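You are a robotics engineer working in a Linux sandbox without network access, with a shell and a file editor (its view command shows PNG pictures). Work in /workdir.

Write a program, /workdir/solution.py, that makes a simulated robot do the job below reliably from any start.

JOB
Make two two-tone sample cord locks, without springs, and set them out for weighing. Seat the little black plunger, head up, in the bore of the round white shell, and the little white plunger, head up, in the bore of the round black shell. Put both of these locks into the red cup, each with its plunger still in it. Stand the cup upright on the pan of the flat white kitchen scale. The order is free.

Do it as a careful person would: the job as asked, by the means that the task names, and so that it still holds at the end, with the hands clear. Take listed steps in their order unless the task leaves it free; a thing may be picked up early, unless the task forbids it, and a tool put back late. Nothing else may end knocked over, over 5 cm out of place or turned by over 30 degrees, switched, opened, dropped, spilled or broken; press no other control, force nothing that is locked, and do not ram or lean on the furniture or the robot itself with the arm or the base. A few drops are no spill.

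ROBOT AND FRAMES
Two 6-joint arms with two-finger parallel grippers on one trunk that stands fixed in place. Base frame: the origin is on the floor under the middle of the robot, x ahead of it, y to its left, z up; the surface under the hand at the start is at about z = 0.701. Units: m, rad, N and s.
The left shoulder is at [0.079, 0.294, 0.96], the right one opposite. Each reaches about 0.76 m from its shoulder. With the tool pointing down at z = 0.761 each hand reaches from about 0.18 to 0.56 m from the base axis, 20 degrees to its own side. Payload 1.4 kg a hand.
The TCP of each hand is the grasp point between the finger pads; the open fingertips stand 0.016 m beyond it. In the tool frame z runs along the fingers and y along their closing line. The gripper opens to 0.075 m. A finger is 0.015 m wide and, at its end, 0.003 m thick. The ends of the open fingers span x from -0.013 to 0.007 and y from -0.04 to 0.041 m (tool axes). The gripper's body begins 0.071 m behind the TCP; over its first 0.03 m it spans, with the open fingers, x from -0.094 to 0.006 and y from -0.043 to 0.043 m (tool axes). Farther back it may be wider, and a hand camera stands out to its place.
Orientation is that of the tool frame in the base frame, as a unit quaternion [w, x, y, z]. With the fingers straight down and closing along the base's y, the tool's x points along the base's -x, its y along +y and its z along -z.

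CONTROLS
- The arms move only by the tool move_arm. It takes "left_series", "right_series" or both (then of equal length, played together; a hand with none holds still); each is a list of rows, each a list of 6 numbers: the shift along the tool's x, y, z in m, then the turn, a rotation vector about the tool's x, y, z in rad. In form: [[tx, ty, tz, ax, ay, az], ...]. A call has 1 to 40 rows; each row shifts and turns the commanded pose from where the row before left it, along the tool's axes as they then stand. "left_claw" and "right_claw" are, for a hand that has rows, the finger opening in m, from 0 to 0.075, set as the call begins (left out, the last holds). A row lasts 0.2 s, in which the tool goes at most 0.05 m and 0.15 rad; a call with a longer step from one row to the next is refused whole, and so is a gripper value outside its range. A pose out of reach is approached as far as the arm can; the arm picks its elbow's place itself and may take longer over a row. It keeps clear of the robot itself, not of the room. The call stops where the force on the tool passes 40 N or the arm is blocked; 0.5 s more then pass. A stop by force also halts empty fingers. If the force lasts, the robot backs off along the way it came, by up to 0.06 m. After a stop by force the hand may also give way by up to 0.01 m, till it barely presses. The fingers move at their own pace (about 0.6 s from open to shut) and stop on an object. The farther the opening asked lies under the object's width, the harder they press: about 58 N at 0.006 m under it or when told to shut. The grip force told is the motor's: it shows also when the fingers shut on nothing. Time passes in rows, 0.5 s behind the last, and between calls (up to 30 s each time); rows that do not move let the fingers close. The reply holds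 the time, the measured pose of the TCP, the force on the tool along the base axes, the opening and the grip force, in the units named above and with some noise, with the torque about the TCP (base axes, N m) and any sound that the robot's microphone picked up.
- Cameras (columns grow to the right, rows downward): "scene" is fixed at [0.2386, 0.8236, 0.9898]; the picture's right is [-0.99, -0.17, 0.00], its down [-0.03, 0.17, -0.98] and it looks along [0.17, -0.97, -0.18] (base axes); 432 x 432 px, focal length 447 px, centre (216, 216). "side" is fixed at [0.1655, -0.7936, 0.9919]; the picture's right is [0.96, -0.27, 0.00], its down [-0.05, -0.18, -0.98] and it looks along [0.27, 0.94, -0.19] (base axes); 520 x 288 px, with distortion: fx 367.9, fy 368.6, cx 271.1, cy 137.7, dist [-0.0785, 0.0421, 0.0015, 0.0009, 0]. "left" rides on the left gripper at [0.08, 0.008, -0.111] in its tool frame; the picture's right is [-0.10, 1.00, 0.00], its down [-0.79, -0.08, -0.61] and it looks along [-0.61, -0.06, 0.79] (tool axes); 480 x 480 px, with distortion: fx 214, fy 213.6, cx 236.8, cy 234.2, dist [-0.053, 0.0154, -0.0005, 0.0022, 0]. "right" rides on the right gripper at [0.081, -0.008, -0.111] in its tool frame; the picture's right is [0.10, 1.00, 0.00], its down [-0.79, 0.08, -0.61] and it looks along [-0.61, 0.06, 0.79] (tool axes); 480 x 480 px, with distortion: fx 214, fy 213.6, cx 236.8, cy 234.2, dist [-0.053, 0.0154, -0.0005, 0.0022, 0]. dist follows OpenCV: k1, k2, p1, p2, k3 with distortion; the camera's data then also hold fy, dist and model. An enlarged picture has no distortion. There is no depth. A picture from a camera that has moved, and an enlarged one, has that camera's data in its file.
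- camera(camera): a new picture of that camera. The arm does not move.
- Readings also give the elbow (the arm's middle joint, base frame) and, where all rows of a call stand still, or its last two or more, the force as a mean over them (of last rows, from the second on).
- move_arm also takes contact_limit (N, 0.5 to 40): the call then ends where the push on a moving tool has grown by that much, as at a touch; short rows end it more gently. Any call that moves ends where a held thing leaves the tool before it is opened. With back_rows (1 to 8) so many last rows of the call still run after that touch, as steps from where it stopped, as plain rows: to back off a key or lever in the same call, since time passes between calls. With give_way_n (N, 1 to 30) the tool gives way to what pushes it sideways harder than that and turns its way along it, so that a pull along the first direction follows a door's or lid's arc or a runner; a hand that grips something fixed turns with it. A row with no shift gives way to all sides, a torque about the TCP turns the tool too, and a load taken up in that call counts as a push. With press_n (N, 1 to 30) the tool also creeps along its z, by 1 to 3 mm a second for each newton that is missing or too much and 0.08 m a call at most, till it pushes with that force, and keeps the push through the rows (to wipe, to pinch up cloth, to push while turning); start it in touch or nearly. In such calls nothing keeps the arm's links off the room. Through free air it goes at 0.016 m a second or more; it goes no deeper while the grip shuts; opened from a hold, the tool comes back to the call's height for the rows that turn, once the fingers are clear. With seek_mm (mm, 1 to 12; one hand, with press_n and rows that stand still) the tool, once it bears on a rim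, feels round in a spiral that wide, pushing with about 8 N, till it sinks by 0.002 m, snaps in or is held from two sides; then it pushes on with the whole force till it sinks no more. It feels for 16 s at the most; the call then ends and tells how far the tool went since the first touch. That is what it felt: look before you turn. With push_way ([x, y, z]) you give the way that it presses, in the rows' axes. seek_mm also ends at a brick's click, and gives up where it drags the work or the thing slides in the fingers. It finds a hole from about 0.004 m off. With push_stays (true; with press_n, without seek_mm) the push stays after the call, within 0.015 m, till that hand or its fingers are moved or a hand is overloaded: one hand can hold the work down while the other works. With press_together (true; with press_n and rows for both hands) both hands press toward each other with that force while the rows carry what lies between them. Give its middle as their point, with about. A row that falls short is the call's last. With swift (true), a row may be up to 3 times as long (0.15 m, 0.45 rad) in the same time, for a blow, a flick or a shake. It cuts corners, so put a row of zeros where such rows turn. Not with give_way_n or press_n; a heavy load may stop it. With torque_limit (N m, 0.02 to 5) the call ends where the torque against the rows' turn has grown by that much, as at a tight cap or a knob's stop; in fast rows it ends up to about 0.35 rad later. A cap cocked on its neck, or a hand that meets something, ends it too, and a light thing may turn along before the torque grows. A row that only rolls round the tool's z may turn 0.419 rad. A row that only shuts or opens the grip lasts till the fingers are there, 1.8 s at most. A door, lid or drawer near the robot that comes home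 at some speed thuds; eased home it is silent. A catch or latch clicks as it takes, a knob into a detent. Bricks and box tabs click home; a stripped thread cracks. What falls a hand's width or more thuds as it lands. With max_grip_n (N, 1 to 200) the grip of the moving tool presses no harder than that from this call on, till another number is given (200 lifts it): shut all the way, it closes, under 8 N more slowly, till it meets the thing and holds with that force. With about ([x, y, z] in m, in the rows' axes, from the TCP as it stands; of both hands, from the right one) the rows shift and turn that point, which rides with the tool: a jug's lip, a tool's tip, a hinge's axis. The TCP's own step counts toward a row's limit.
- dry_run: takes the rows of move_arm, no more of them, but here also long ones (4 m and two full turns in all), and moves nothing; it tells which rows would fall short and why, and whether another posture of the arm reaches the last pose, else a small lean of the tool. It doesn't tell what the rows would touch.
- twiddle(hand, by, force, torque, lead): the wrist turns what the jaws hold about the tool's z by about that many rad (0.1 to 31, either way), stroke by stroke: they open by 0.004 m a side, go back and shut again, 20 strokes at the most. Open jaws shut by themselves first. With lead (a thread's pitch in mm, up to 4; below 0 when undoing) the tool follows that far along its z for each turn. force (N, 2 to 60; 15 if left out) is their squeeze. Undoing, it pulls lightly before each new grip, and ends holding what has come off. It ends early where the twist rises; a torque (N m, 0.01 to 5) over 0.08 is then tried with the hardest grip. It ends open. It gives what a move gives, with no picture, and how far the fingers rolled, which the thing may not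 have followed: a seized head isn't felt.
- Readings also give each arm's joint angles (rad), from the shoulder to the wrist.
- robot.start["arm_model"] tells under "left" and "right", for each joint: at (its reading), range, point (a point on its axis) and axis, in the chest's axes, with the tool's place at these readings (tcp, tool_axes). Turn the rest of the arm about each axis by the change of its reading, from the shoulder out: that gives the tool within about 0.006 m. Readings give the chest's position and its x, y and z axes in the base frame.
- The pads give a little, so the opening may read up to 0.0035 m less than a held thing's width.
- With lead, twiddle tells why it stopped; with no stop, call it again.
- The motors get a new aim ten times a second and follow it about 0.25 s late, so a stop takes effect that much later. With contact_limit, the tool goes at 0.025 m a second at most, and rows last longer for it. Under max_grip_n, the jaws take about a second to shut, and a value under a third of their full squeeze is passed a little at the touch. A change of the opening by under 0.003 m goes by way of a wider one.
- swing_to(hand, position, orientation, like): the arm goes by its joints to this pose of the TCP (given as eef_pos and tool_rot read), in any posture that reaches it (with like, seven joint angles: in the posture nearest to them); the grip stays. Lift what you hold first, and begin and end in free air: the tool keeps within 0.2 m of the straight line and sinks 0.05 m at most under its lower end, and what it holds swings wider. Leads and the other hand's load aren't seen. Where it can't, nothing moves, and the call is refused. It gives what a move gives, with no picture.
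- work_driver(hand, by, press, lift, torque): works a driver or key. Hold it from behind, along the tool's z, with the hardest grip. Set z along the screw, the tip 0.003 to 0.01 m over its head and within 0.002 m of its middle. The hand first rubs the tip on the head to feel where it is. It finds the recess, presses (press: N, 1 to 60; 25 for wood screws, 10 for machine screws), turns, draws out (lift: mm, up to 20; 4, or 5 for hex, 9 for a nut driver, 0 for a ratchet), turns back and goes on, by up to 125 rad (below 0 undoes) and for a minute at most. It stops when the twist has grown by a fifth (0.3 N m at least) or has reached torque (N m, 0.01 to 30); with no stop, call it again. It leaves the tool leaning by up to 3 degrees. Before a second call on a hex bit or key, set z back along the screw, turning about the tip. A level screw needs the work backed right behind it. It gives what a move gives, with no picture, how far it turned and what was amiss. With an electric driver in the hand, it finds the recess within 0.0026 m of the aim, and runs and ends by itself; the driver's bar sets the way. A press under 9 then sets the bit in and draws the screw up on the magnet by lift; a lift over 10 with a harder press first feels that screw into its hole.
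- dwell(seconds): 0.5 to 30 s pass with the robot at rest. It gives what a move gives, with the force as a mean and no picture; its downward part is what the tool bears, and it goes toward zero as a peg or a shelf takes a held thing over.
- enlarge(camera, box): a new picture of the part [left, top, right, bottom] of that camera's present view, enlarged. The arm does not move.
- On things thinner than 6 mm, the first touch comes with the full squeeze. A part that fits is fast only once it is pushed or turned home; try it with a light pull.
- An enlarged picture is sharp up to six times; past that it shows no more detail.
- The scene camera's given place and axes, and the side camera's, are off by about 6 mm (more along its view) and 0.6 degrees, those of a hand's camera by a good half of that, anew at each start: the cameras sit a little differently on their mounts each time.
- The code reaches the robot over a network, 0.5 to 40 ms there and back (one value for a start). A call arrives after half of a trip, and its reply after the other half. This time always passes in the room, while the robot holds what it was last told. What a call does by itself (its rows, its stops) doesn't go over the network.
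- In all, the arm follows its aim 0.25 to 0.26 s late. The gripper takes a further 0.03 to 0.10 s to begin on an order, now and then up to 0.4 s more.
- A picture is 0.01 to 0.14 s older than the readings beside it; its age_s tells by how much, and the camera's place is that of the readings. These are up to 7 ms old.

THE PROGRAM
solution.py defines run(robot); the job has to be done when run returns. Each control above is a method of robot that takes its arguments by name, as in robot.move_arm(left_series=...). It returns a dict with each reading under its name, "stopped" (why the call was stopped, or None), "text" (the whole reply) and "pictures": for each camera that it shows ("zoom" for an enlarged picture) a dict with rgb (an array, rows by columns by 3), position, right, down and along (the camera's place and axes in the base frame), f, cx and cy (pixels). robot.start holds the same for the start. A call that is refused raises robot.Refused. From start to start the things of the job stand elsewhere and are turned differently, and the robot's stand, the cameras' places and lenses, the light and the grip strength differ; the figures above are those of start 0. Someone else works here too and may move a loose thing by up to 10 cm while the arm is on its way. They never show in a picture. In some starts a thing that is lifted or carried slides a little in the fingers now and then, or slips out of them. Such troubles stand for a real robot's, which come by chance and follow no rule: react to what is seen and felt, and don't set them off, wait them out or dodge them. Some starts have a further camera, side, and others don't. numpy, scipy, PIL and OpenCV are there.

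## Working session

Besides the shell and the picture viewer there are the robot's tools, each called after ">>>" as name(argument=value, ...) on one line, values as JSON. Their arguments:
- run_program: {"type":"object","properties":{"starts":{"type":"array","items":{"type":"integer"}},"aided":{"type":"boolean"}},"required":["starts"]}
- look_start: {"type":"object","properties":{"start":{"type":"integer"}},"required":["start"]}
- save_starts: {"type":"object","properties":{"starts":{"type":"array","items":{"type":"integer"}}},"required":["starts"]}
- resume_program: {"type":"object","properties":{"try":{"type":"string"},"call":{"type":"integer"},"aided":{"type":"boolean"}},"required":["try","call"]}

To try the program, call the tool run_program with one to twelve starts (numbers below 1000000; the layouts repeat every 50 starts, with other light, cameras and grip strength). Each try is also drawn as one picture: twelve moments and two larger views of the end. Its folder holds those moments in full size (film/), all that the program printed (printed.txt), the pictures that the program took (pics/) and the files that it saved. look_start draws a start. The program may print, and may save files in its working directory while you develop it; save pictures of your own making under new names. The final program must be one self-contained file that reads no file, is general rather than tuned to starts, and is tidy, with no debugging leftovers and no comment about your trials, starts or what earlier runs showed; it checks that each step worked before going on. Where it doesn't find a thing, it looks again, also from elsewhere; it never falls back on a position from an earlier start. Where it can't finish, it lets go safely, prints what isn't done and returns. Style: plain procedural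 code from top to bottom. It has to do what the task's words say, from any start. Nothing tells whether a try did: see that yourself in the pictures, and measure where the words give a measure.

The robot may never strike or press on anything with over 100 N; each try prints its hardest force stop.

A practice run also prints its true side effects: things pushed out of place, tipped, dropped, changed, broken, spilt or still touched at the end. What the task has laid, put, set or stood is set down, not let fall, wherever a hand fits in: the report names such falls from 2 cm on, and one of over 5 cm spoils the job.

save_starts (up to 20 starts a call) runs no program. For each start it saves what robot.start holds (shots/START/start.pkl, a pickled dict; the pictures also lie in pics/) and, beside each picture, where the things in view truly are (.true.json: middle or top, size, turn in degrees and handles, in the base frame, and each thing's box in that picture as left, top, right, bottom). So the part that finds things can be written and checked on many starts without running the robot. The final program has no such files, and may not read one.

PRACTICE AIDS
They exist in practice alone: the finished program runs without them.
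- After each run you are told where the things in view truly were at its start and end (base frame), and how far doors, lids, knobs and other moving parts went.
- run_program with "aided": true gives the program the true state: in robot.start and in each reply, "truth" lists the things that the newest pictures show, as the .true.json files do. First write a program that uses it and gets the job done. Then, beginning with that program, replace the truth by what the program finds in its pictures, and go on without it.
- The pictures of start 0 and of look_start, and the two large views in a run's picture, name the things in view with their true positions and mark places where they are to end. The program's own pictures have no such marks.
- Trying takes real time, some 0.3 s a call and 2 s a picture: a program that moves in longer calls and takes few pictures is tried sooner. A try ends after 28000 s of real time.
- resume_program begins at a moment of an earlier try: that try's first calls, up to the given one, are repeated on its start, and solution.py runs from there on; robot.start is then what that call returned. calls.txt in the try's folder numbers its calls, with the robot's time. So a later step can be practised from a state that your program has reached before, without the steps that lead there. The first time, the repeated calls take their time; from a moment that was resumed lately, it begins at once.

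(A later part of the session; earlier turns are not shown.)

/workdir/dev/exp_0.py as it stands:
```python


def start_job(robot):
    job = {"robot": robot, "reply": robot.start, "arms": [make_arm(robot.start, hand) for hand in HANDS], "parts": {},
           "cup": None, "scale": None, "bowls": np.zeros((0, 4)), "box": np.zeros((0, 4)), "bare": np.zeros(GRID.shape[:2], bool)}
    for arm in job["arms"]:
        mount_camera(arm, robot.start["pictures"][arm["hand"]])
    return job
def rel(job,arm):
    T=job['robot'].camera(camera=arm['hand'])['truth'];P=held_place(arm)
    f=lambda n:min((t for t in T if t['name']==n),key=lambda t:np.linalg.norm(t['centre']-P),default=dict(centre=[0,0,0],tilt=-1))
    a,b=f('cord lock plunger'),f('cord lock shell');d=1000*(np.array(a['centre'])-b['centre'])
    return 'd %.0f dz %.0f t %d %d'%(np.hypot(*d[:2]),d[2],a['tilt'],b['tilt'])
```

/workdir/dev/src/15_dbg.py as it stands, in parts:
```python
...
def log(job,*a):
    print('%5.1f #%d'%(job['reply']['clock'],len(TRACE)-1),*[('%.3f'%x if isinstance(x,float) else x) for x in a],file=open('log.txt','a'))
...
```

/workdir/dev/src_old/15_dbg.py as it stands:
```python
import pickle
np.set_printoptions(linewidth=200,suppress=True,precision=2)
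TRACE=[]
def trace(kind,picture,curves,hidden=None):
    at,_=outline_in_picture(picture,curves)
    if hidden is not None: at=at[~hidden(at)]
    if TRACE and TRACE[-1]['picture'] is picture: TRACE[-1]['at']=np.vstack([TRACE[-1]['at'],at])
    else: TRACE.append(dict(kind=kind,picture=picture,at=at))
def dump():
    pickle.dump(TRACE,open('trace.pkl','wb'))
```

```bash
cd /workdir
cat > dev/lg.sh <<'E'
#!/bin/sh
# lg.sh rundir [pattern to keep]
grep -v "blob\| bowl \|[0-9] cup \[" $1/log.txt | grep "${2:-.}" | sed 's/  */ /g; s/, /,/g; s/\[ /[/g; s/ \]/]/g; s/np.float64//g; s/array//g' | cut -c1-${W:-190}
E
chmod +x dev/lg.sh; dev/lg.sh runs/028_start0 | grep -v " miss \|over left\|over right\|TRUTH lifted\|TRUTH over"
```

```text
 17.7 #6 SEAT black 0.259 right 0.300
 34.2 #9 grip 8.300
 35.1 #10 held [1.71 0. 16.54] [0.9 0.3 17.37 2.31] 0.874
 39.2 #12 held [0.9 0.3 17.37] [0.88 0.3 17.42 1.4] 0.843
 45.5 #14 STOP stopped in row 3 (right hand): it sank and bears again,or is held from two sides; the commanded pose is now the measured one []
 45.5 #14 sought [-13.78 0.83 15.75]
 45.5 #14 TRUTH sought pl[312,-17,709]/0 pl[247,119,709]/2 sh[241,97,709]/0 re[460,140,734]/0 sh[344,56,709]/0
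 48.7 #16 held [0.88 0.3 17.42] [0.81 0.33 17.41 -0.74] 0.869
 68.3 #18 sought [-2.13 1.41 7.7]
 68.3 #18 TRUTH sought pl[312,-17,709]/0 pl[243,99,717]/1 sh[243,100,709]/1 re[460,140,734]/0 sh[344,56,709]/0
 68.3 #19 seen True [0.33 -0.26 -0.49]
 70.6 #20 head 0.014
 70.6 #20 TRUTH seated pl[312,-17,709]/0 pl[243,100,716]/0 sh[243,100,709]/0 re[460,140,734]/0 sh[344,56,709]/0
 70.6 #20 PUSH ('shell','black') left -0.100
 85.8 #23 grip 8.600
 85.8 #23 before [4.11 -0.25 -9.71]
 87.5 #23 pushed [3.57 -0.17 -8.92] ['chest position: [-0.0002,0.0002,0.96]','chest axes: [[1.0,0.0,0.0001],[0.0,1.0,0.0],[-0.0001,0.0,1.0]]']
 87.5 #23 TRUTH pushed pl[312,-17,709]/0 pl[243,100,716]/3 sh[243,100,709]/2 re[460,140,734]/0 sh[344,56,709]/0
 90.1 #24 head 0.014
 90.1 #24 TRUTH home pl[312,-17,709]/0 pl[242,101,716]/0 sh[242,101,709]/0 re[460,140,734]/0 sh[344,56,709]/0
 90.1 #24 PUSH ('shell','black') left -0.100
 98.5 #28 grip 8.400
 98.5 #28 before [-5.25 0.53 -13.94]
100.2 #28 pushed [-9.64 0.37 -7.92] ['chest position: [-0.0002,0.0002,0.96]','chest axes: [[1.0,0.0,0.0001],[0.0,1.0,0.0],[-0.0001,0.0,1.0]]']
100.2 #28 TRUTH pushed pl[312,-17,709]/0 pl[245,97,715]/0 sh[245,97,709]/0 re[460,140,734]/0 sh[344,56,709]/0
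102.8 #29 head 0.013
102.8 #29 TRUTH home pl[312,-17,709]/0 pl[245,98,716]/0 sh[245,98,709]/0 re[460,140,734]/0 sh[344,56,709]/0
102.8 #29 PUSH ('shell','black') left -0.100
110.6 #32 grip 8.400
110.6 #32 before [-0.07 0.97 -10.57]
112.3 #32 pushed [0.56 1.52 -8.75] ['chest axes: [[1.0,0.0,0.0001],[0.0,1.0,0.0],[-0.0001,0.0,1.0]]','heard: snap']
112.3 #32 TRUTH pushed pl[312,-17,709]/0 pl[245,100,715]/2 sh[245,100,709]/2 re[460,140,734]/0 sh[344,56,709]/0
115.0 #33 head 0.009
115.0 #33 TRUTH home pl[312,-17,709]/0 pl[244,103,711]/0 sh[244,103,709]/0 re[460,140,734]/0 sh[344,56,709]/0
115.0 #33 FILL black 0.976 left 0.550
123.4 #36 grip 17.900
124.3 #37 held [0.17 -0. 13.46] [0.79 -0.03 12.4 0.] 0.809
128.6 #38 cup [463.2 141.99 760.84] [2.4 -0.11 56.95] 0.867
130.2 #38 TRUTH in pl[312,-17,709]/0 pl[473,140,752]/3 sh[472,140,750]/3 re[460,140,734]/0 sh[344,56,709]/0
130.2 #39 cup [464.5 141.4 761.08] [2.01 -0.13 56.96] 0.850
131.7 #39 TRUTH low pl[312,-17,709]/0 pl[476,141,721]/2 sh[476,141,719]/2 re[460,140,734]/1 sh[344,56,709]/0
133.4 #39 sank 0.571 [476.81 140.11 714.16] [-2.5,0.9,5.7] ['chest position: [-0.0002,0.0002,0.96]','chest axes: [[1.0,0.0,0.0001],[0.0,1.0,0.0],[-0.0001,0.0,1.0]]']
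133.4 #39 TRUTH down pl[312,-17,709]/0 pl[477,140,721]/2 sh[477,140,719]/2 re[461,140,734]/0 sh[344,56,709]/0
133.4 #39 depth [12.38 0.34 -46.93]
139.4 #39 TRUTH opened pl[312,-17,709]/0 pl[477,139,715]/0 sh[477,139,713]/0 re[462,140,734]/0 sh[344,56,709]/0
141.1 #39 TRUTH out pl[312,-17,709]/0 pl[477,142,715]/0 sh[477,142,713]/0 re[461,142,734]/0 sh[344,56,709]/0
141.1 #39 SEAT white 0.020 left 0.300
152.0 #42 grip 8.600
152.9 #43 held [2.89 0. 16.85] [3.19 -0.14 16. 1.86] 0.887
155.9 #45 held [3.19 -0.14 16.] [3.27 -0.13 15.86 -0.35] 0.893
175.1 #47 sought [-3.68 -0.21 7.91]
175.1 #47 TRUTH sought pl[345,55,720]/3 pl[477,142,715]/0 sh[477,142,713]/0 re[461,142,734]/0 sh[345,55,709]/1
175.1 #48 seen True [2.51 -0.44 1.16]
177.4 #49 head 0.009
177.4 #49 TRUTH seated pl[346,55,711]/0 pl[477,142,715]/0 sh[477,142,713]/0 re[461,142,734]/0 sh[345,55,709]/0
177.4 #49 FILL white 0.716 left 0.250
184.3 #52 grip 18.000
185.2 #53 held [-3.4 -0. 14.25] [-4.44 -0. 13.51 0.] 0.765
187.8 #54 cup [461.93 145.29 764.09] [4.02 -0.78 56.85] 0.824
189.2 #54 TRUTH in pl[451,142,756]/4 pl[477,142,715]/0 sh[477,142,713]/0 re[461,142,734]/0 sh[450,142,753]/4
189.2 #55 cup [462.68 144.2 763.41] [3.03 -0.46 56.92] 0.772
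190.9 #55 TRUTH low pl[450,143,721]/3 pl[471,142,718]/4 sh[471,142,716]/4 re[455,143,736]/4 sh[449,143,719]/3
192.6 #55 sank 1.941 [451.72 144.19 715.28] [-1.5,-0.1,6.0] ['chest position: [-0.0001,0.0002,0.96]','chest axes: [[1.0,0.0,0.0],[0.0,1.0,0.0],[0.0,0.0,1.0]]']
192.6 #55 TRUTH down pl[453,142,720]/2 pl[471,143,718]/3 sh[471,143,715]/3 re[455,143,735]/3 sh[452,142,718]/2
192.6 #55 depth [-10.92 0.82 -48.13]
193.9 #55 TRUTH opened pl[453,142,716]/2 pl[471,143,717]/2 sh[471,143,714]/2 re[455,143,735]/2 sh[452,142,714]/2
195.6 #55 TRUTH out pl[445,144,715]/0 pl[464,145,715]/0 sh[464,145,713]/0 re[449,145,734]/0 sh[445,144,713]/0
195.6 #55 PEER 0.899 left [0.42 0.07 0.81 -1.87 0.01 0.1]
201.6 #57 cup [446.01 148.75 766.03] [0.21 -1.59 56.98] 0.996
201.6 #58 TRUTH peer pl[445,144,715]/0 pl[464,145,715]/0 sh[464,145,713]/0 re[449,145,734]/0 sh[445,144,713]/0
201.6 #58 MOVE CUP 0.604 left [0.44 0.11 0.75 -0.37 0.9 0.16] [0.65 0.06 0.77 -0.48 0.9 0.16]
212.3 #59 cup [452.57 144.88 758.24] [2. 0.17 56.96] 0.839
213.8 #60 cup [486.34 139.53 762.14] [-2.11 -0.5 56.96] 0.905
```

```bash
cd /workdir; wc -l dev/src/*.py dev/exp_*.py; cat dev/mk.sh dev/lg.sh
```

```text
  114 dev/src/10_kin.py
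   16 dev/src/15_dbg.py
  132 dev/src/20_move.py
  186 dev/src/30_fit.py
  119 dev/src/40_look.py
  158 dev/src/50_scene.py
  118 dev/src/55_measure.py
  145 dev/src/60_plan.py
   92 dev/src/65_search.py
  242 dev/src/70_parts.py
  146 dev/src/75_cup.py
   13 dev/exp_0.py
   26 dev/exp_a.py
   54 dev/exp_b.py
   55 dev/exp_base.py
   44 dev/exp_data.py
   18 dev/exp_dry.py
  103 dev/exp_ins.py
   33 dev/exp_prof.py
   41 dev/exp_s.py
   18 dev/exp_side.py
   14 dev/exp_sv.py
   35 dev/exp_t.py
   41 dev/exp_tips.py
 1963 total
#!/bin/sh
# mk.sh experiment-files : builds solution.py from the sources and an experiment
cd /workdir && cat dev/src/[1-8]*.py "$@" > solution.py && python3 -c "import ast;ast.parse(open('solution.py').read())"
#!/bin/sh
# lg.sh rundir [pattern to keep]
grep -v "blob\| bowl \|[0-9] cup \[" $1/log.txt | grep "${2:-.}" | sed 's/  */ /g; s/, /,/g; s/\[ /[/g; s/ \]/]/g; s/np.float64//g; s/array//g' | cut -c1-${W:-190}
```

```bash
cd /workdir; cat dev/src/10_kin.py dev/src/15_dbg.py dev/src/20_move.py
```

```text
import cv2
import numpy as np
from scipy import ndimage
from scipy.spatial.transform import Rotation

HANDS = ("left", "right")
JOINTS = [0, 1, 3, 4, 5, 6]  # the six joints that move, among the seven that are read
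UP = np.array([0.0, 0.0, 1.0])
TIP = 0.016  # the fingertips' place along the tool's z

OTHER = {"black": "white", "white": "black"}
PARTS = [(kind, tone) for kind in ("shell", "plunger") for tone in OTHER]

TABLE = 0.701
CUP, CUP_HEIGHT = 0.0405, 0.065  # radius and height of the rim
BOWL, BOWL_HEIGHT = 0.1, 0.065
BOX_HEIGHT = 0.078
SCALE_LENGTH, SCALE_WIDTH, SCALE_HEIGHT = 0.22, 0.17, 0.018
BUTTON = np.array([-0.085, -0.057])  # the tare button, ahead of and left of the scale's middle


# ---------------------------------------------------------------- geometry

def unit(v):
    return v / np.linalg.norm(v)


def turn(rotvec):
    return cv2.Rodrigues(np.asarray(rotvec, float))[0]


def turn_vector(matrix):
    return Rotation.from_matrix(matrix).as_rotvec()


def wrap(angle):
    return (angle + np.pi) % (2 * np.pi) - np.pi


def heading(yaw):
    return np.array([np.cos(yaw), np.sin(yaw), 0.0])


def tool_axes(yaw, tilt=0.0, roll=0.0):
    """Fingers down, camera looking toward yaw; tilt leans the fingers that way, roll sideways."""
    return turn([0, 0, yaw]) @ turn([roll, 0, 0]) @ turn([0, -tilt, 0]) @ np.diag([-1.0, 1.0, -1.0])


# ---------------------------------------------------------------- kinematics

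def make_arm(start, hand):
    model = start["arm_model"][hand]
    chest = np.array(start["chest position"])
    axes = np.array(model["axis"])[JOINTS]
    at = np.array(model["at"])[JOINTS]
    return {
        "hand": hand,
        "at": at,
        "range": np.array(model["range"])[JOINTS],
        "points": np.array(model["point"])[JOINTS] + chest,
        "axes": axes / np.linalg.norm(axes, axis=1, keepdims=True),
        "tcp": np.array(model["tcp"]) + chest,
        "tool": Rotation.from_matrix(np.array(model["tool_axes"]).T).as_matrix(),
        "q": at.copy(),  # joint angles as read
        "aim": at.copy(),  # where the motors are believed to aim
        "band": np.array([3.8, 13.5, 5.0, 4.5, 5.0, 4.5]) * 1e-3,  # lag of a sliding joint
        "opening": start[hand + "_opening"],
        "held": None,  # what the hand holds: its name, and its middle and axis in the tool's frame
        "measured": False,
        "parked": False,
    }


def forward(arm, q):
    """The TCP's place and axes, and the Jacobian, at joint angles q."""
    rot, shift, points, axes = np.eye(3), np.zeros(3), [], []
    for point, axis, angle in zip(arm["points"], arm["axes"], q - arm["at"]):
        points.append(rot @ point + shift)
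        axes.append(rot @ axis)
        step = turn(axis * angle)
        shift = shift + rot @ (point - step @ point)
        rot = rot @ step
    place = rot @ arm["tcp"] + shift
    axes = np.array(axes)
    return place, rot @ arm["tool"], np.vstack([np.cross(axes, place - np.array(points)).T, axes.T])


def inverse(arm, place, axes, seed=None, margin=0.03):
    """Joint angles for a pose of the TCP, or None if it is out of reach."""
    if seed is None:
        away = place - arm["points"][0]
        bearing = np.arctan2(away[1], away[0])
        sign = arm["axes"][0][2]
        twist = wrap(np.arctan2(axes[1, 1], axes[0, 1]) - np.pi / 2 - bearing)
        seed = np.array([sign * bearing, 0.7, 1.6, 0.6, 1.57, -sign * twist])
    q = np.array(seed, float)
    for _ in range(30):
        p, rot, jacobian = forward(arm, q)
        error = np.r_[place - p, cv2.Rodrigues(axes @ rot.T)[0].ravel()]
        if np.abs(error).max() < 2e-5:
            low, high = arm["range"].T
            return q if np.all(q > low + margin) and np.all(q < high - margin) and q[2] > 0.55 else None
        step = np.linalg.solve(jacobian.T @ jacobian + 1e-5 * np.eye(6), jacobian.T @ error)
        q += step * min(1.0, 0.4 / np.abs(step).max())
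    return None


def read_joints(arm, reply):
    """The joint readings, refined by the finer reading of the TCP."""
    read = np.array(reply[arm["hand"] + "_joint angles"])[JOINTS]
    place, _, jacobian = forward(arm, read)
    system = np.vstack([jacobian[:3] / 1.2e-4, np.eye(6) / 3e-4])
    target = np.r_[(np.array(reply[arm["hand"] + "_eef_pos"]) - place) / 1.2e-4, np.zeros(6)]
    return read + np.linalg.lstsq(system, target, rcond=None)[0]
import pickle, time
np.set_printoptions(linewidth=200,suppress=True,precision=2)
TRACE=[]
def trace(kind,picture,curves):
    at,_=outline_in_picture(picture,curves)
    at=at[in_sight(picture,at)]
    if TRACE and TRACE[-1]['picture']['rgb'] is picture['rgb']: TRACE[-1]['at']=np.vstack([TRACE[-1]['at'],at]);TRACE[-1]['kind']+=' '+kind
    else: TRACE.append(dict(kind=kind,picture={k:v for k,v in picture.items() if k not in("field","channels")},at=at))
def dump():
    pickle.dump(TRACE,open('trace.pkl','wb'))
def log(job,*a):
    print('%5.1f #%d'%(job['reply']['clock'],len(TRACE)-1),*[('%.3f'%x if isinstance(x,float) else x) for x in a],file=open('log.txt','a'))
def truth(job,arm,label=''):
    if 'truth' not in job['robot'].start: return
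    T=job['robot'].camera(camera=arm['hand'])['truth']
    log(job,'  TRUTH',label,*['%s%s/%s'%(t['name'].split()[-1][:2],np.round(np.array(t['centre'])*1000).astype(int).tolist(),t['tilt']) for t in T if t['name'] in('cord lock plunger','cord lock shell','red cup for rejects')])


# ---------------------------------------------------------------- moving

def pose(arm):
    return forward(arm, arm["q"])[:2]


def stance_of(place, axes):
    """The fingertips' place and the tool's yaw, tilt and roll, as six numbers."""
    yaw, roll, pitch = Rotation.from_matrix(axes @ np.diag([-1.0, 1.0, -1.0])).as_euler("ZXY")
    return np.r_[place + TIP * axes[:, 2], yaw, -pitch, roll]


def stance(arm):
    return stance_of(*pose(arm))


def stance_pose(target):
    axes = tool_axes(*target[3:])
    return target[:3] - TIP * axes[:, 2], axes


def shifted(target, shift):
    return target + np.r_[shift, 0, 0, 0]


def rows_between(arm, aims):
    """Rows that take the commanded pose through these sets of joint angles."""
    rows, (place, axes, _) = [], forward(arm, aims[0])
    for aim in aims[1:]:
        next_place, next_axes, _ = forward(arm, aim)
        row = np.r_[axes.T @ (next_place - place), turn_vector(axes.T @ next_axes)]
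        parts = int(np.ceil(max(np.linalg.norm(row[:3]) / 0.047, np.linalg.norm(row[3:]) / 0.145, 1e-9)))
        for part in range(parts):
            shift = turn(row[3:] * part / parts).T @ row[:3]
            rows.append([float(x) for x in np.r_[shift, row[3:]] / parts])
        place, axes = next_place, next_axes
    return rows


def take_readings(job, arm, reply):
    job["reply"] = reply
    arm.update(q=read_joints(arm, reply), opening=reply[arm["hand"] + "_opening"], parked=False)
    if reply["stopped"] or "out of reach" in reply["text"]: log(job, "  STOP", reply["stopped"], [l for l in reply["text"].split("\n") if "reach" in l])


def play(job, arm, aims, claw=None, **options):
    """Sends the motors through these aims. A joint that slid tells where its aim really is."""
    hand, before = arm["hand"], arm["q"]
    rows = rows_between(arm, [arm["aim"]] + list(aims))
    if claw is not None:
        options[hand + "_claw"] = float(claw)
    for first in range(0, len(rows), 40):
        reply = job["robot"].move_arm(**{hand + "_series": rows[first:first + 40]}, **options)
        if reply["stopped"]:
            break
    take_readings(job, arm, reply)
    q, band = arm["q"], arm["band"]
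    last = aims[-1] - (aims[-2] if len(aims) > 1 else arm["aim"])
    way = np.sign(np.where(np.abs(last) > 2 * band, last, q - before))
    slid = np.abs(q - before) > 0.0035
    short = "out of reach" in reply["text"]
    if reply["stopped"] or short:
        arm["aim"] = q.copy()
    else:
        arm["aim"] = np.where(slid, q + way * band, np.clip(aims[-1], q - band, q + band))
    return not reply["stopped"] and not short


def follow(job, arm, path, **options):
    """Takes the joints along a path, leading each by its lag so that it ends where it should."""
    aims, last, lead = [], arm["q"], np.zeros(6)
    for q in path:
        step = q - last
        lead = np.where(np.abs(step) > 0.0012, np.sign(step) * arm["band"], lead)
        aims.append(q + lead)
        last = q
    return play(job, arm, aims, **options)


def glide(arm, targets, stride=0.03):
    """Joint angles along straight ways from stance to stance, or None if out of reach."""
    path, q, last = [], arm["q"], stance(arm)
    for target in targets:
        step = target - last
        count = int(np.ceil(max(np.linalg.norm(step[:3]) / stride, np.linalg.norm(step[3:]) / 0.11, 1e-9)))
        for share in np.arange(1, count + 1) / count:
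            q = inverse(arm, *stance_pose(last + share * step), q, 0.0)
            if q is None:
                return None
            path.append(q)
        last = target
    return path


def go(job, arm, *targets, stride=0.03, **options):
    path = glide(arm, targets, stride)
    return path is not None and follow(job, arm, path, **options)


def sweep(arm, start, end):
    """Joint angles along the straight way in joint space."""
    (p0, r0, _), (p1, r1, _) = forward(arm, start), forward(arm, end)
    count = max(np.linalg.norm(p1 - p0) / 0.035, np.linalg.norm(turn_vector(r0.T @ r1)) / 0.11, np.abs(end - start).max() / 0.15)
    count = int(np.ceil(count + 1e-9))
    return [start + (end - start) * step / count for step in range(1, count + 1)]


def stand_still(job, arm, rows, **options):
    """Rows without a step, for the fingers to move or for the arm's own pressing and seeking."""
    take_readings(job, arm, job["robot"].move_arm(**{arm["hand"] + "_series": [[0.0] * 6] * rows}, **options))
    arm["aim"] = np.clip(arm["aim"], arm["q"] - arm["band"], arm["q"] + arm["band"])


def press_down(job, arm, up, force, rows, **options):
    """Creeps down until the tool bears on something."""
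    stand_still(job, arm, rows, press_n=force, push_way=[float(x) for x in -up @ pose(arm)[1]], **options)


def open_fingers(job, arm, opening):
    stand_still(job, arm, 3, **{arm["hand"] + "_claw": opening})
    arm["held"] = None


def shut_fingers(job, arm, force):
    """Shuts the fingers until they press, and tells how far apart they stay."""
    for _ in range(3):
        stand_still(job, arm, 6, max_grip_n=force, **{arm["hand"] + "_claw": 0.0})
        if job["reply"][arm["hand"] + "_grip_force"] > 0.6 * force:
            break
    return arm["opening"]
```

```bash
cd /workdir; cat dev/src/30_fit.py dev/src/40_look.py
```

```text
# ---------------------------------------------------------------- fitting parts in enlarged pictures
# Places and directions in this section are in the camera's own frame.

BALL = 0.0095  # a shell is a ball of this radius,
BALL_BELOW, BALL_ABOVE = 0.0082, 0.0076  # cut off so far below and above its middle,
BORE = 0.0054  # with a bore of this radius
PEG, PEG_HEIGHT = 0.00485, 0.0152  # a plunger's radius and height,
HEAD, SKIRT_AT, HEAD_AT = 0.005, 0.00245, 0.0143  # its head's radius, and the heights of its two widest edges
SEATED = 0.0088  # how far from the shell's middle the head's edge of a seated plunger lies


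def camera_axes(picture):
    axes = np.column_stack([picture["right"], picture["down"], picture["along"]])
    u, _, vt = np.linalg.svd(axes)
    return u @ vt


def pixels(picture, points):
    return points[..., :2] / points[..., 2:] * picture["f"] + [picture["cx"], picture["cy"]]


def ray(picture, pixel):
    return np.array([(pixel[0] - picture["cx"]) / picture["f"], (pixel[1] - picture["cy"]) / picture["f"], 1.0])


def edge_channels(picture):
    """Brightness and warmth of colour, scaled so that their edges count alike."""
    if "channels" not in picture:
        red, green, blue = np.moveaxis(picture["rgb"].astype(np.float32), -1, 0)
        grey = 0.3 * red + 0.5 * green + 0.2 * blue
        warmth = 3.0 * (0.5 * (red + green) - blue * np.median((red + green + 1) / (2 * blue + 1)))
        picture["channels"] = np.dstack([cv2.GaussianBlur(grey, (0, 0), 0.8), cv2.GaussianBlur(warmth, (0, 0), 1.3)])
    return picture["channels"]


def ring(middle, axis, radius, angles, toward):
    """Points and tangents of a circle; angle 0 lies on the side of the direction toward."""
    first = unit(toward - axis * (toward @ axis))
    second = np.cross(axis, first)
    cos, sin = np.cos(angles)[:, None], np.sin(angles)[:, None]
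    return middle + radius * (cos * first + sin * second), cos * second - sin * first


def shell_outline(middle, axis, bore=False):
    """The curves that a shell shows: its limb and, if asked, the edge of its bore."""
    view, distance = unit(middle), np.linalg.norm(middle)
    limb_middle = middle - view * BALL ** 2 / distance
    limb_radius = BALL * np.sqrt(1 - (BALL / distance) ** 2)
    circle = np.linspace(0, 2 * np.pi, 150, endpoint=False)
    curves = [ring(limb_middle, view, limb_radius, circle, np.array([0.0, 1.0, 0.0]))]
    if bore:
        curves.append(ring(middle + BALL_ABOVE * axis, axis, BORE, circle[::2], -view))
    return curves


def plunger_outline(middle, axis):
    """The curves that a plunger shows: the near edge of its skirt, its sides and the far edge of its head."""
    foot = middle - PEG_HEIGHT / 2 * axis
    if foot @ axis > 0:
        skirt_way = foot
    else:
        skirt_way = -foot
    limit = np.arccos(min(0.9, 1.3 * PEG / np.linalg.norm(np.cross(foot, axis))))
    curves = [ring(foot + SKIRT_AT * axis, axis, PEG, np.linspace(-limit, limit, 40), skirt_way),
              ring(foot + HEAD_AT * axis, axis, HEAD, np.linspace(limit, 2 * np.pi - limit, 50), skirt_way)]
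    heights = np.linspace(SKIRT_AT, HEAD_AT - 0.002, 12)[:, None]
    for flank in ring(foot, axis, PEG, np.array([-limit, limit]), -foot)[0]:
        curves.append((flank + heights * axis, np.tile(axis, (len(heights), 1))))
    return curves


def leaned(axis, angles):
    """An axis turned by two small angles."""
    first = unit(np.cross(axis, [1.0, 0.0, 0.0]))
    return unit(axis + angles[0] * first + angles[1] * np.cross(axis, first))


def outline_in_picture(picture, curves):
    points, tangents = (np.vstack(part) for part in zip(*curves))
    at = pixels(picture, points)
    along = pixels(picture, points + 1e-4 * tangents) - at
    along /= np.linalg.norm(along, axis=1, keepdims=True) + 1e-12
    return at, along[:, ::-1] * [1, -1]


def edge_offsets(channels, at, normals, reach):
    """How far along each normal the nearest clear edge lies, and how strong it is."""
    steps = np.arange(-reach - 1, reach + 1.01, 0.5)
    profile = 0
    for slide in (-2.0, -1.0, 0.0, 1.0, 2.0):
        spots = (at + slide * normals[:, ::-1] * [1, -1])[:, None] + steps[:, None] * normals[:, None]
        spots = spots.astype(np.float32)
        profile = profile + cv2.remap(channels, spots[..., 0], spots[..., 1], cv2.INTER_CUBIC, borderMode=cv2.BORDER_REPLICATE) / 5
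    slope = np.linalg.norm(profile[:, 2:] - profile[:, :-2], axis=2)
    steps = steps[1:-1]
    peaks = (slope[:, 1:-1] >= slope[:, :-2]) & (slope[:, 1:-1] > slope[:, 2:])
    score = peaks * np.sqrt(slope[:, 1:-1]) * np.exp(-0.5 * (steps[1:-1] / (0.8 * reach)) ** 2)
    best, rows = score.argmax(axis=1) + 1, np.arange(len(at))
    before, top, after = slope[rows, best - 1], slope[rows, best], slope[rows, best + 1]
    offsets = steps[best] + 0.25 * np.clip((after - before) / np.maximum(2 * top - before - after, 1e-6), -1, 1)
    return offsets, np.where(score.max(axis=1) > 0, top, 0.0)


def in_sight(picture, at):
    """Which of these pixels lie in the picture and aren't hidden."""
    across, down = np.clip(np.round(at).astype(int), 0, 479).T
    return np.all((at > 3) & (at < 476), axis=1) & picture["open"][down, across]


def fit_outline(picture, outline, start, spread, reaches=(6, 4, 3, 2, 2)):
    """Moves an outline's parameters onto the edges. Returns them and how well it fits, from 0 to 1."""
    values, spread = np.array(start, float), np.array(spread, float)
    for reach in reaches:
        at, normals = outline_in_picture(picture, outline(values))
        offsets, strength = edge_offsets(edge_channels(picture), at, normals, reach)
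        seen = in_sight(picture, at)
        trust = seen * np.clip((strength - 1.0) / 4.0, 0, 1)
        slopes = np.column_stack([((outline_in_picture(picture, outline(values + step))[0] - at) * normals).sum(axis=1) / step.sum()
                                  for step in np.diag(spread * 1e-3)])
        change = np.zeros(len(values))
        for width in np.geomspace(reach, 0.25 * reach, 6):
            miss = offsets - slopes @ change
            weight = trust / (1 + (miss / width) ** 2) ** 2
            normal = slopes.T @ (weight[:, None] * slopes) + np.diag(0.5 / spread ** 2)
            change = np.linalg.solve(normal, slopes.T @ (weight * offsets) + 0.5 * (start - values) / spread ** 2)
        values = values + change
    share = (trust * (np.abs(miss) < 0.8)).sum() / max(seen.sum(), 0.3 * len(seen))
    return values, (share + agreement(picture, outline(values))) / 2


def edge_field(dx, dy, seen, clear, blur):
    """Edges as doubled directions; those that are stronger than clear count little more for it."""
    scale = seen / ((dx ** 2 + dy ** 2).sum(axis=2) + clear ** 2)
    return [cv2.GaussianBlur(np.float32(part.sum(axis=2) * scale), (0, 0), blur) for part in (dx ** 2 - dy ** 2, 2 * dx * dy)]


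def doubled(normals):
    return normals[..., 0] ** 2 - normals[..., 1] ** 2, 2 * normals[..., 0] * normals[..., 1]


def picture_field(picture):
    if "field" not in picture:
        dy, dx = np.gradient(cv2.GaussianBlur(edge_channels(picture), (0, 0), 1.2), axis=(0, 1))
        picture["field"] = np.dstack(edge_field(dx, dy, picture["open"], 2.0, 1.3))
    return picture["field"]


def agreement(picture, curves):
    """How well the picture's edges run along an outline, from 0 to 1."""
    at, normals = outline_in_picture(picture, curves)
    seen = in_sight(picture, at)
    across, down = np.round(at[seen]).astype(int).T
    return (picture_field(picture)[down, across] * np.column_stack(doubled(normals[seen]))).sum() / max(seen.sum(), 0.3 * len(seen))


def best_shifts(picture, curves, reach, count):
    """The shifts in the picture, up to reach, at which an outline lies best on edges."""
    at, normals = outline_in_picture(picture, curves)
    field = picture_field(picture)
    total = np.zeros((2 * reach + 1, 2 * reach + 1), np.float32)
    for (u, v), (nx, ny) in list(zip(np.round(at).astype(int), normals))[::2]:
        left, top = max(u - reach, 0), max(v - reach, 0)
        patch = field[top:max(v + reach + 1, 0), left:max(u + reach + 1, 0)] @ np.float32([nx * nx - ny * ny, 2 * nx * ny])
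        total[top - v + reach:, left - u + reach:][:patch.shape[0], :patch.shape[1]] += patch
    shifts = []
    for _ in range(count):
        v, u = np.unravel_index(total.argmax(), total.shape)
        shifts.append(np.array([u - reach, v - reach], float))
        total[max(v - 6, 0):v + 7, max(u - 6, 0):u + 7] = -np.inf
    return shifts


def find_outline(picture, shape, guess, reach, sizes=(1.0, 0.955, 1.045, 0.91, 1.09)):
    """Finds a shape, a function of its place, within reach (m) of a guess. Returns the place and the share that fits."""
    best = (guess, 0.0)
    spread = [0.01, 0.01, 0.01 if len(sizes) > 1 else 0.0001]
    for size in sizes:
        place = guess * size
        for shift in best_shifts(picture, shape(place), int(reach * picture["f"] / place[2]), 2):
            start = ray(picture, pixels(picture, place) + shift) * place[2]
            best = max(best, fit_outline(picture, shape, start, spread), key=lambda found: found[1])
        if best[1] > 0.75:
            break
    return best


# ---------------------------------------------------------------- looking with a hand's camera

FINGER = np.array([[0.006, 0.0, TIP], [0.006, 0.003, TIP], [-0.006, 0.0, TIP], [-0.006, 0.003, TIP],
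                   [0.007, 0.0, -0.01], [0.007, 0.007, -0.01], [-0.027, 0.0, -0.01], [-0.027, 0.007, -0.01],
                   [0.007, 0.0, -0.044], [0.007, 0.02, -0.044], [-0.07, 0.0, -0.044], [-0.07, 0.02, -0.044]])


def mount_camera(arm, picture):
    """Notes the lens of the hand's camera and how it sits on the tool."""
    place, axes = pose(arm)
    arm["lens"] = picture
    arm["eye"] = axes.T @ (picture["position"] - place)
    arm["eye_axes"] = axes.T @ camera_axes(picture)


def camera_pose(arm):
    place, axes = pose(arm)
    return place + axes @ arm["eye"], axes @ arm["eye_axes"]


def tool_to_camera(arm, points):
    return (points - arm["eye"]) @ arm["eye_axes"]


def lens_matrix(picture):
    return np.array([[picture["f"], 0, picture["cx"]], [0, picture.get("fy", picture["f"]), picture["cy"]], [0, 0, 1]])


def lens_pixels(picture, points):
    """Where points in the camera's frame show in a whole picture."""
    flat = np.asarray(points, float).reshape(-1, 1, 3)
    return cv2.projectPoints(flat, np.zeros(3), np.zeros(3), lens_matrix(picture), picture.get("dist"))[0][:, 0]


def enlarged(job, arm, box):
    picture = job["robot"].enlarge(camera=arm["hand"], box=box)["pictures"]["zoom"]
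    picture["eye"], picture["axes"] = camera_pose(arm)
    picture["open"] = ~finger_cover(arm, picture)
    return picture


def close_up(job, arm, point, size=80):
    """An enlarged picture round a point in the camera's frame."""
    left, top = np.clip(np.round(lens_pixels(arm["lens"], point)[0] - size / 2), 0, 480 - size)
    return enlarged(job, arm, [int(left), int(top), int(left) + size, int(top) + size])


def wide_view(job, arm):
    picture = hide_held(arm, enlarged(job, arm, [0, 0, 480, 480]))
    picture["open"][295:] = False  # the gripper's body
    picture["open"] = ndimage.binary_erosion(picture["open"], iterations=3 if arm["measured"] else 9)
    return picture


def in_camera(picture, place):
    return (place - picture["eye"]) @ picture["axes"]


def in_room(picture, point):
    return picture["eye"] + picture["axes"] @ point


def hull_mask(picture, at, margin=4):
    mask = np.zeros(picture["rgb"].shape[:2], np.uint8)
    cv2.fillConvexPoly(mask, cv2.convexHull(np.round(at).astype(np.int32)), 1)
    return cv2.dilate(mask, np.ones((2 * margin + 1,) * 2, np.uint8)) > 0


def hide_held(arm, picture):
    """Marks what lies behind a held part as hidden."""
    if arm["held"] and arm["held"]["name"] in PARTS:
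        shape = plunger_outline if arm["held"]["name"][0] == "plunger" else shell_outline
        curves = shape(tool_to_camera(arm, arm["held"]["middle"]), arm["held"]["axis"] @ arm["eye_axes"])
        picture["open"] &= ~hull_mask(picture, outline_in_picture(picture, curves)[0])
    return picture


def finger_cover(arm, picture):
    """The pixels that lie behind the fingers."""
    corners = FINGER + [0, arm["opening"] / 2, 0]
    return np.any([hull_mask(picture, pixels(picture, tool_to_camera(arm, corners * [1, side, 1]))) for side in (-1, 1)], axis=0)


def find_fingertips(arm, picture, opening):
    """The point between the fingertips' front corners, in the camera's frame, or None."""
    expected = tool_to_camera(arm, np.array([[0.006, side * (opening / 2 + 0.0016), TIP] for side in (-1, 1)]))
    across = unit(np.diff(pixels(picture, expected), axis=0)[0])
    down = np.array([-across[1], across[0]])
    grey = cv2.GaussianBlur(picture["rgb"].astype(np.float32).mean(axis=2), (0, 0), 0.8)
    rays = []
    for corner in pixels(picture, expected):
        rows, columns = np.mgrid[:grey.shape[0], :grey.shape[1]]
        along = (columns - corner[0]) * down[0] + (rows - corner[1]) * down[1]
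        aside = (columns - corner[0]) * across[0] + (rows - corner[1]) * across[1]
        window = (np.abs(aside) < 85) & (along > -90) & (along < 130)
        dark, bright = np.percentile(grey[window], [5, 70])
        labels, count = ndimage.label(window & (grey < (dark + bright) / 2))
        if count == 0 or bright < 1.8 * dark:
            return None
        finger = labels == 1 + np.argmax(ndimage.sum(along > 110, labels, np.arange(1, count + 1)))
        end = np.sort(along[finger])[min(25, finger.sum() - 1)]
        stub = finger & (along > end + 4) & (along < end + 14)
        if abs(end) > 80 or not 180 < stub.sum() < 420:
            return None
        rays.append(ray(picture, corner + end * down + aside[stub].mean() * across))
    scale = np.linalg.norm(expected[1] - expected[0]) / np.linalg.norm(rays[1] - rays[0])
    middle = (rays[0] + rays[1]) / 2 * scale
    return middle - expected.mean(axis=0)


def measure_hand(job, arm):
    """Corrects the camera's place on the tool by where it sees the open, empty fingertips."""
    picture = close_up(job, arm, tool_to_camera(arm, np.array([0.003, 0.0, TIP])))
    shift = find_fingertips(arm, picture, arm["opening"])
    if shift is not None and np.linalg.norm(shift) < 0.012:
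        arm["eye"], arm["measured"] = arm["eye"] - arm["eye_axes"] @ shift, True
    return arm["measured"]
```

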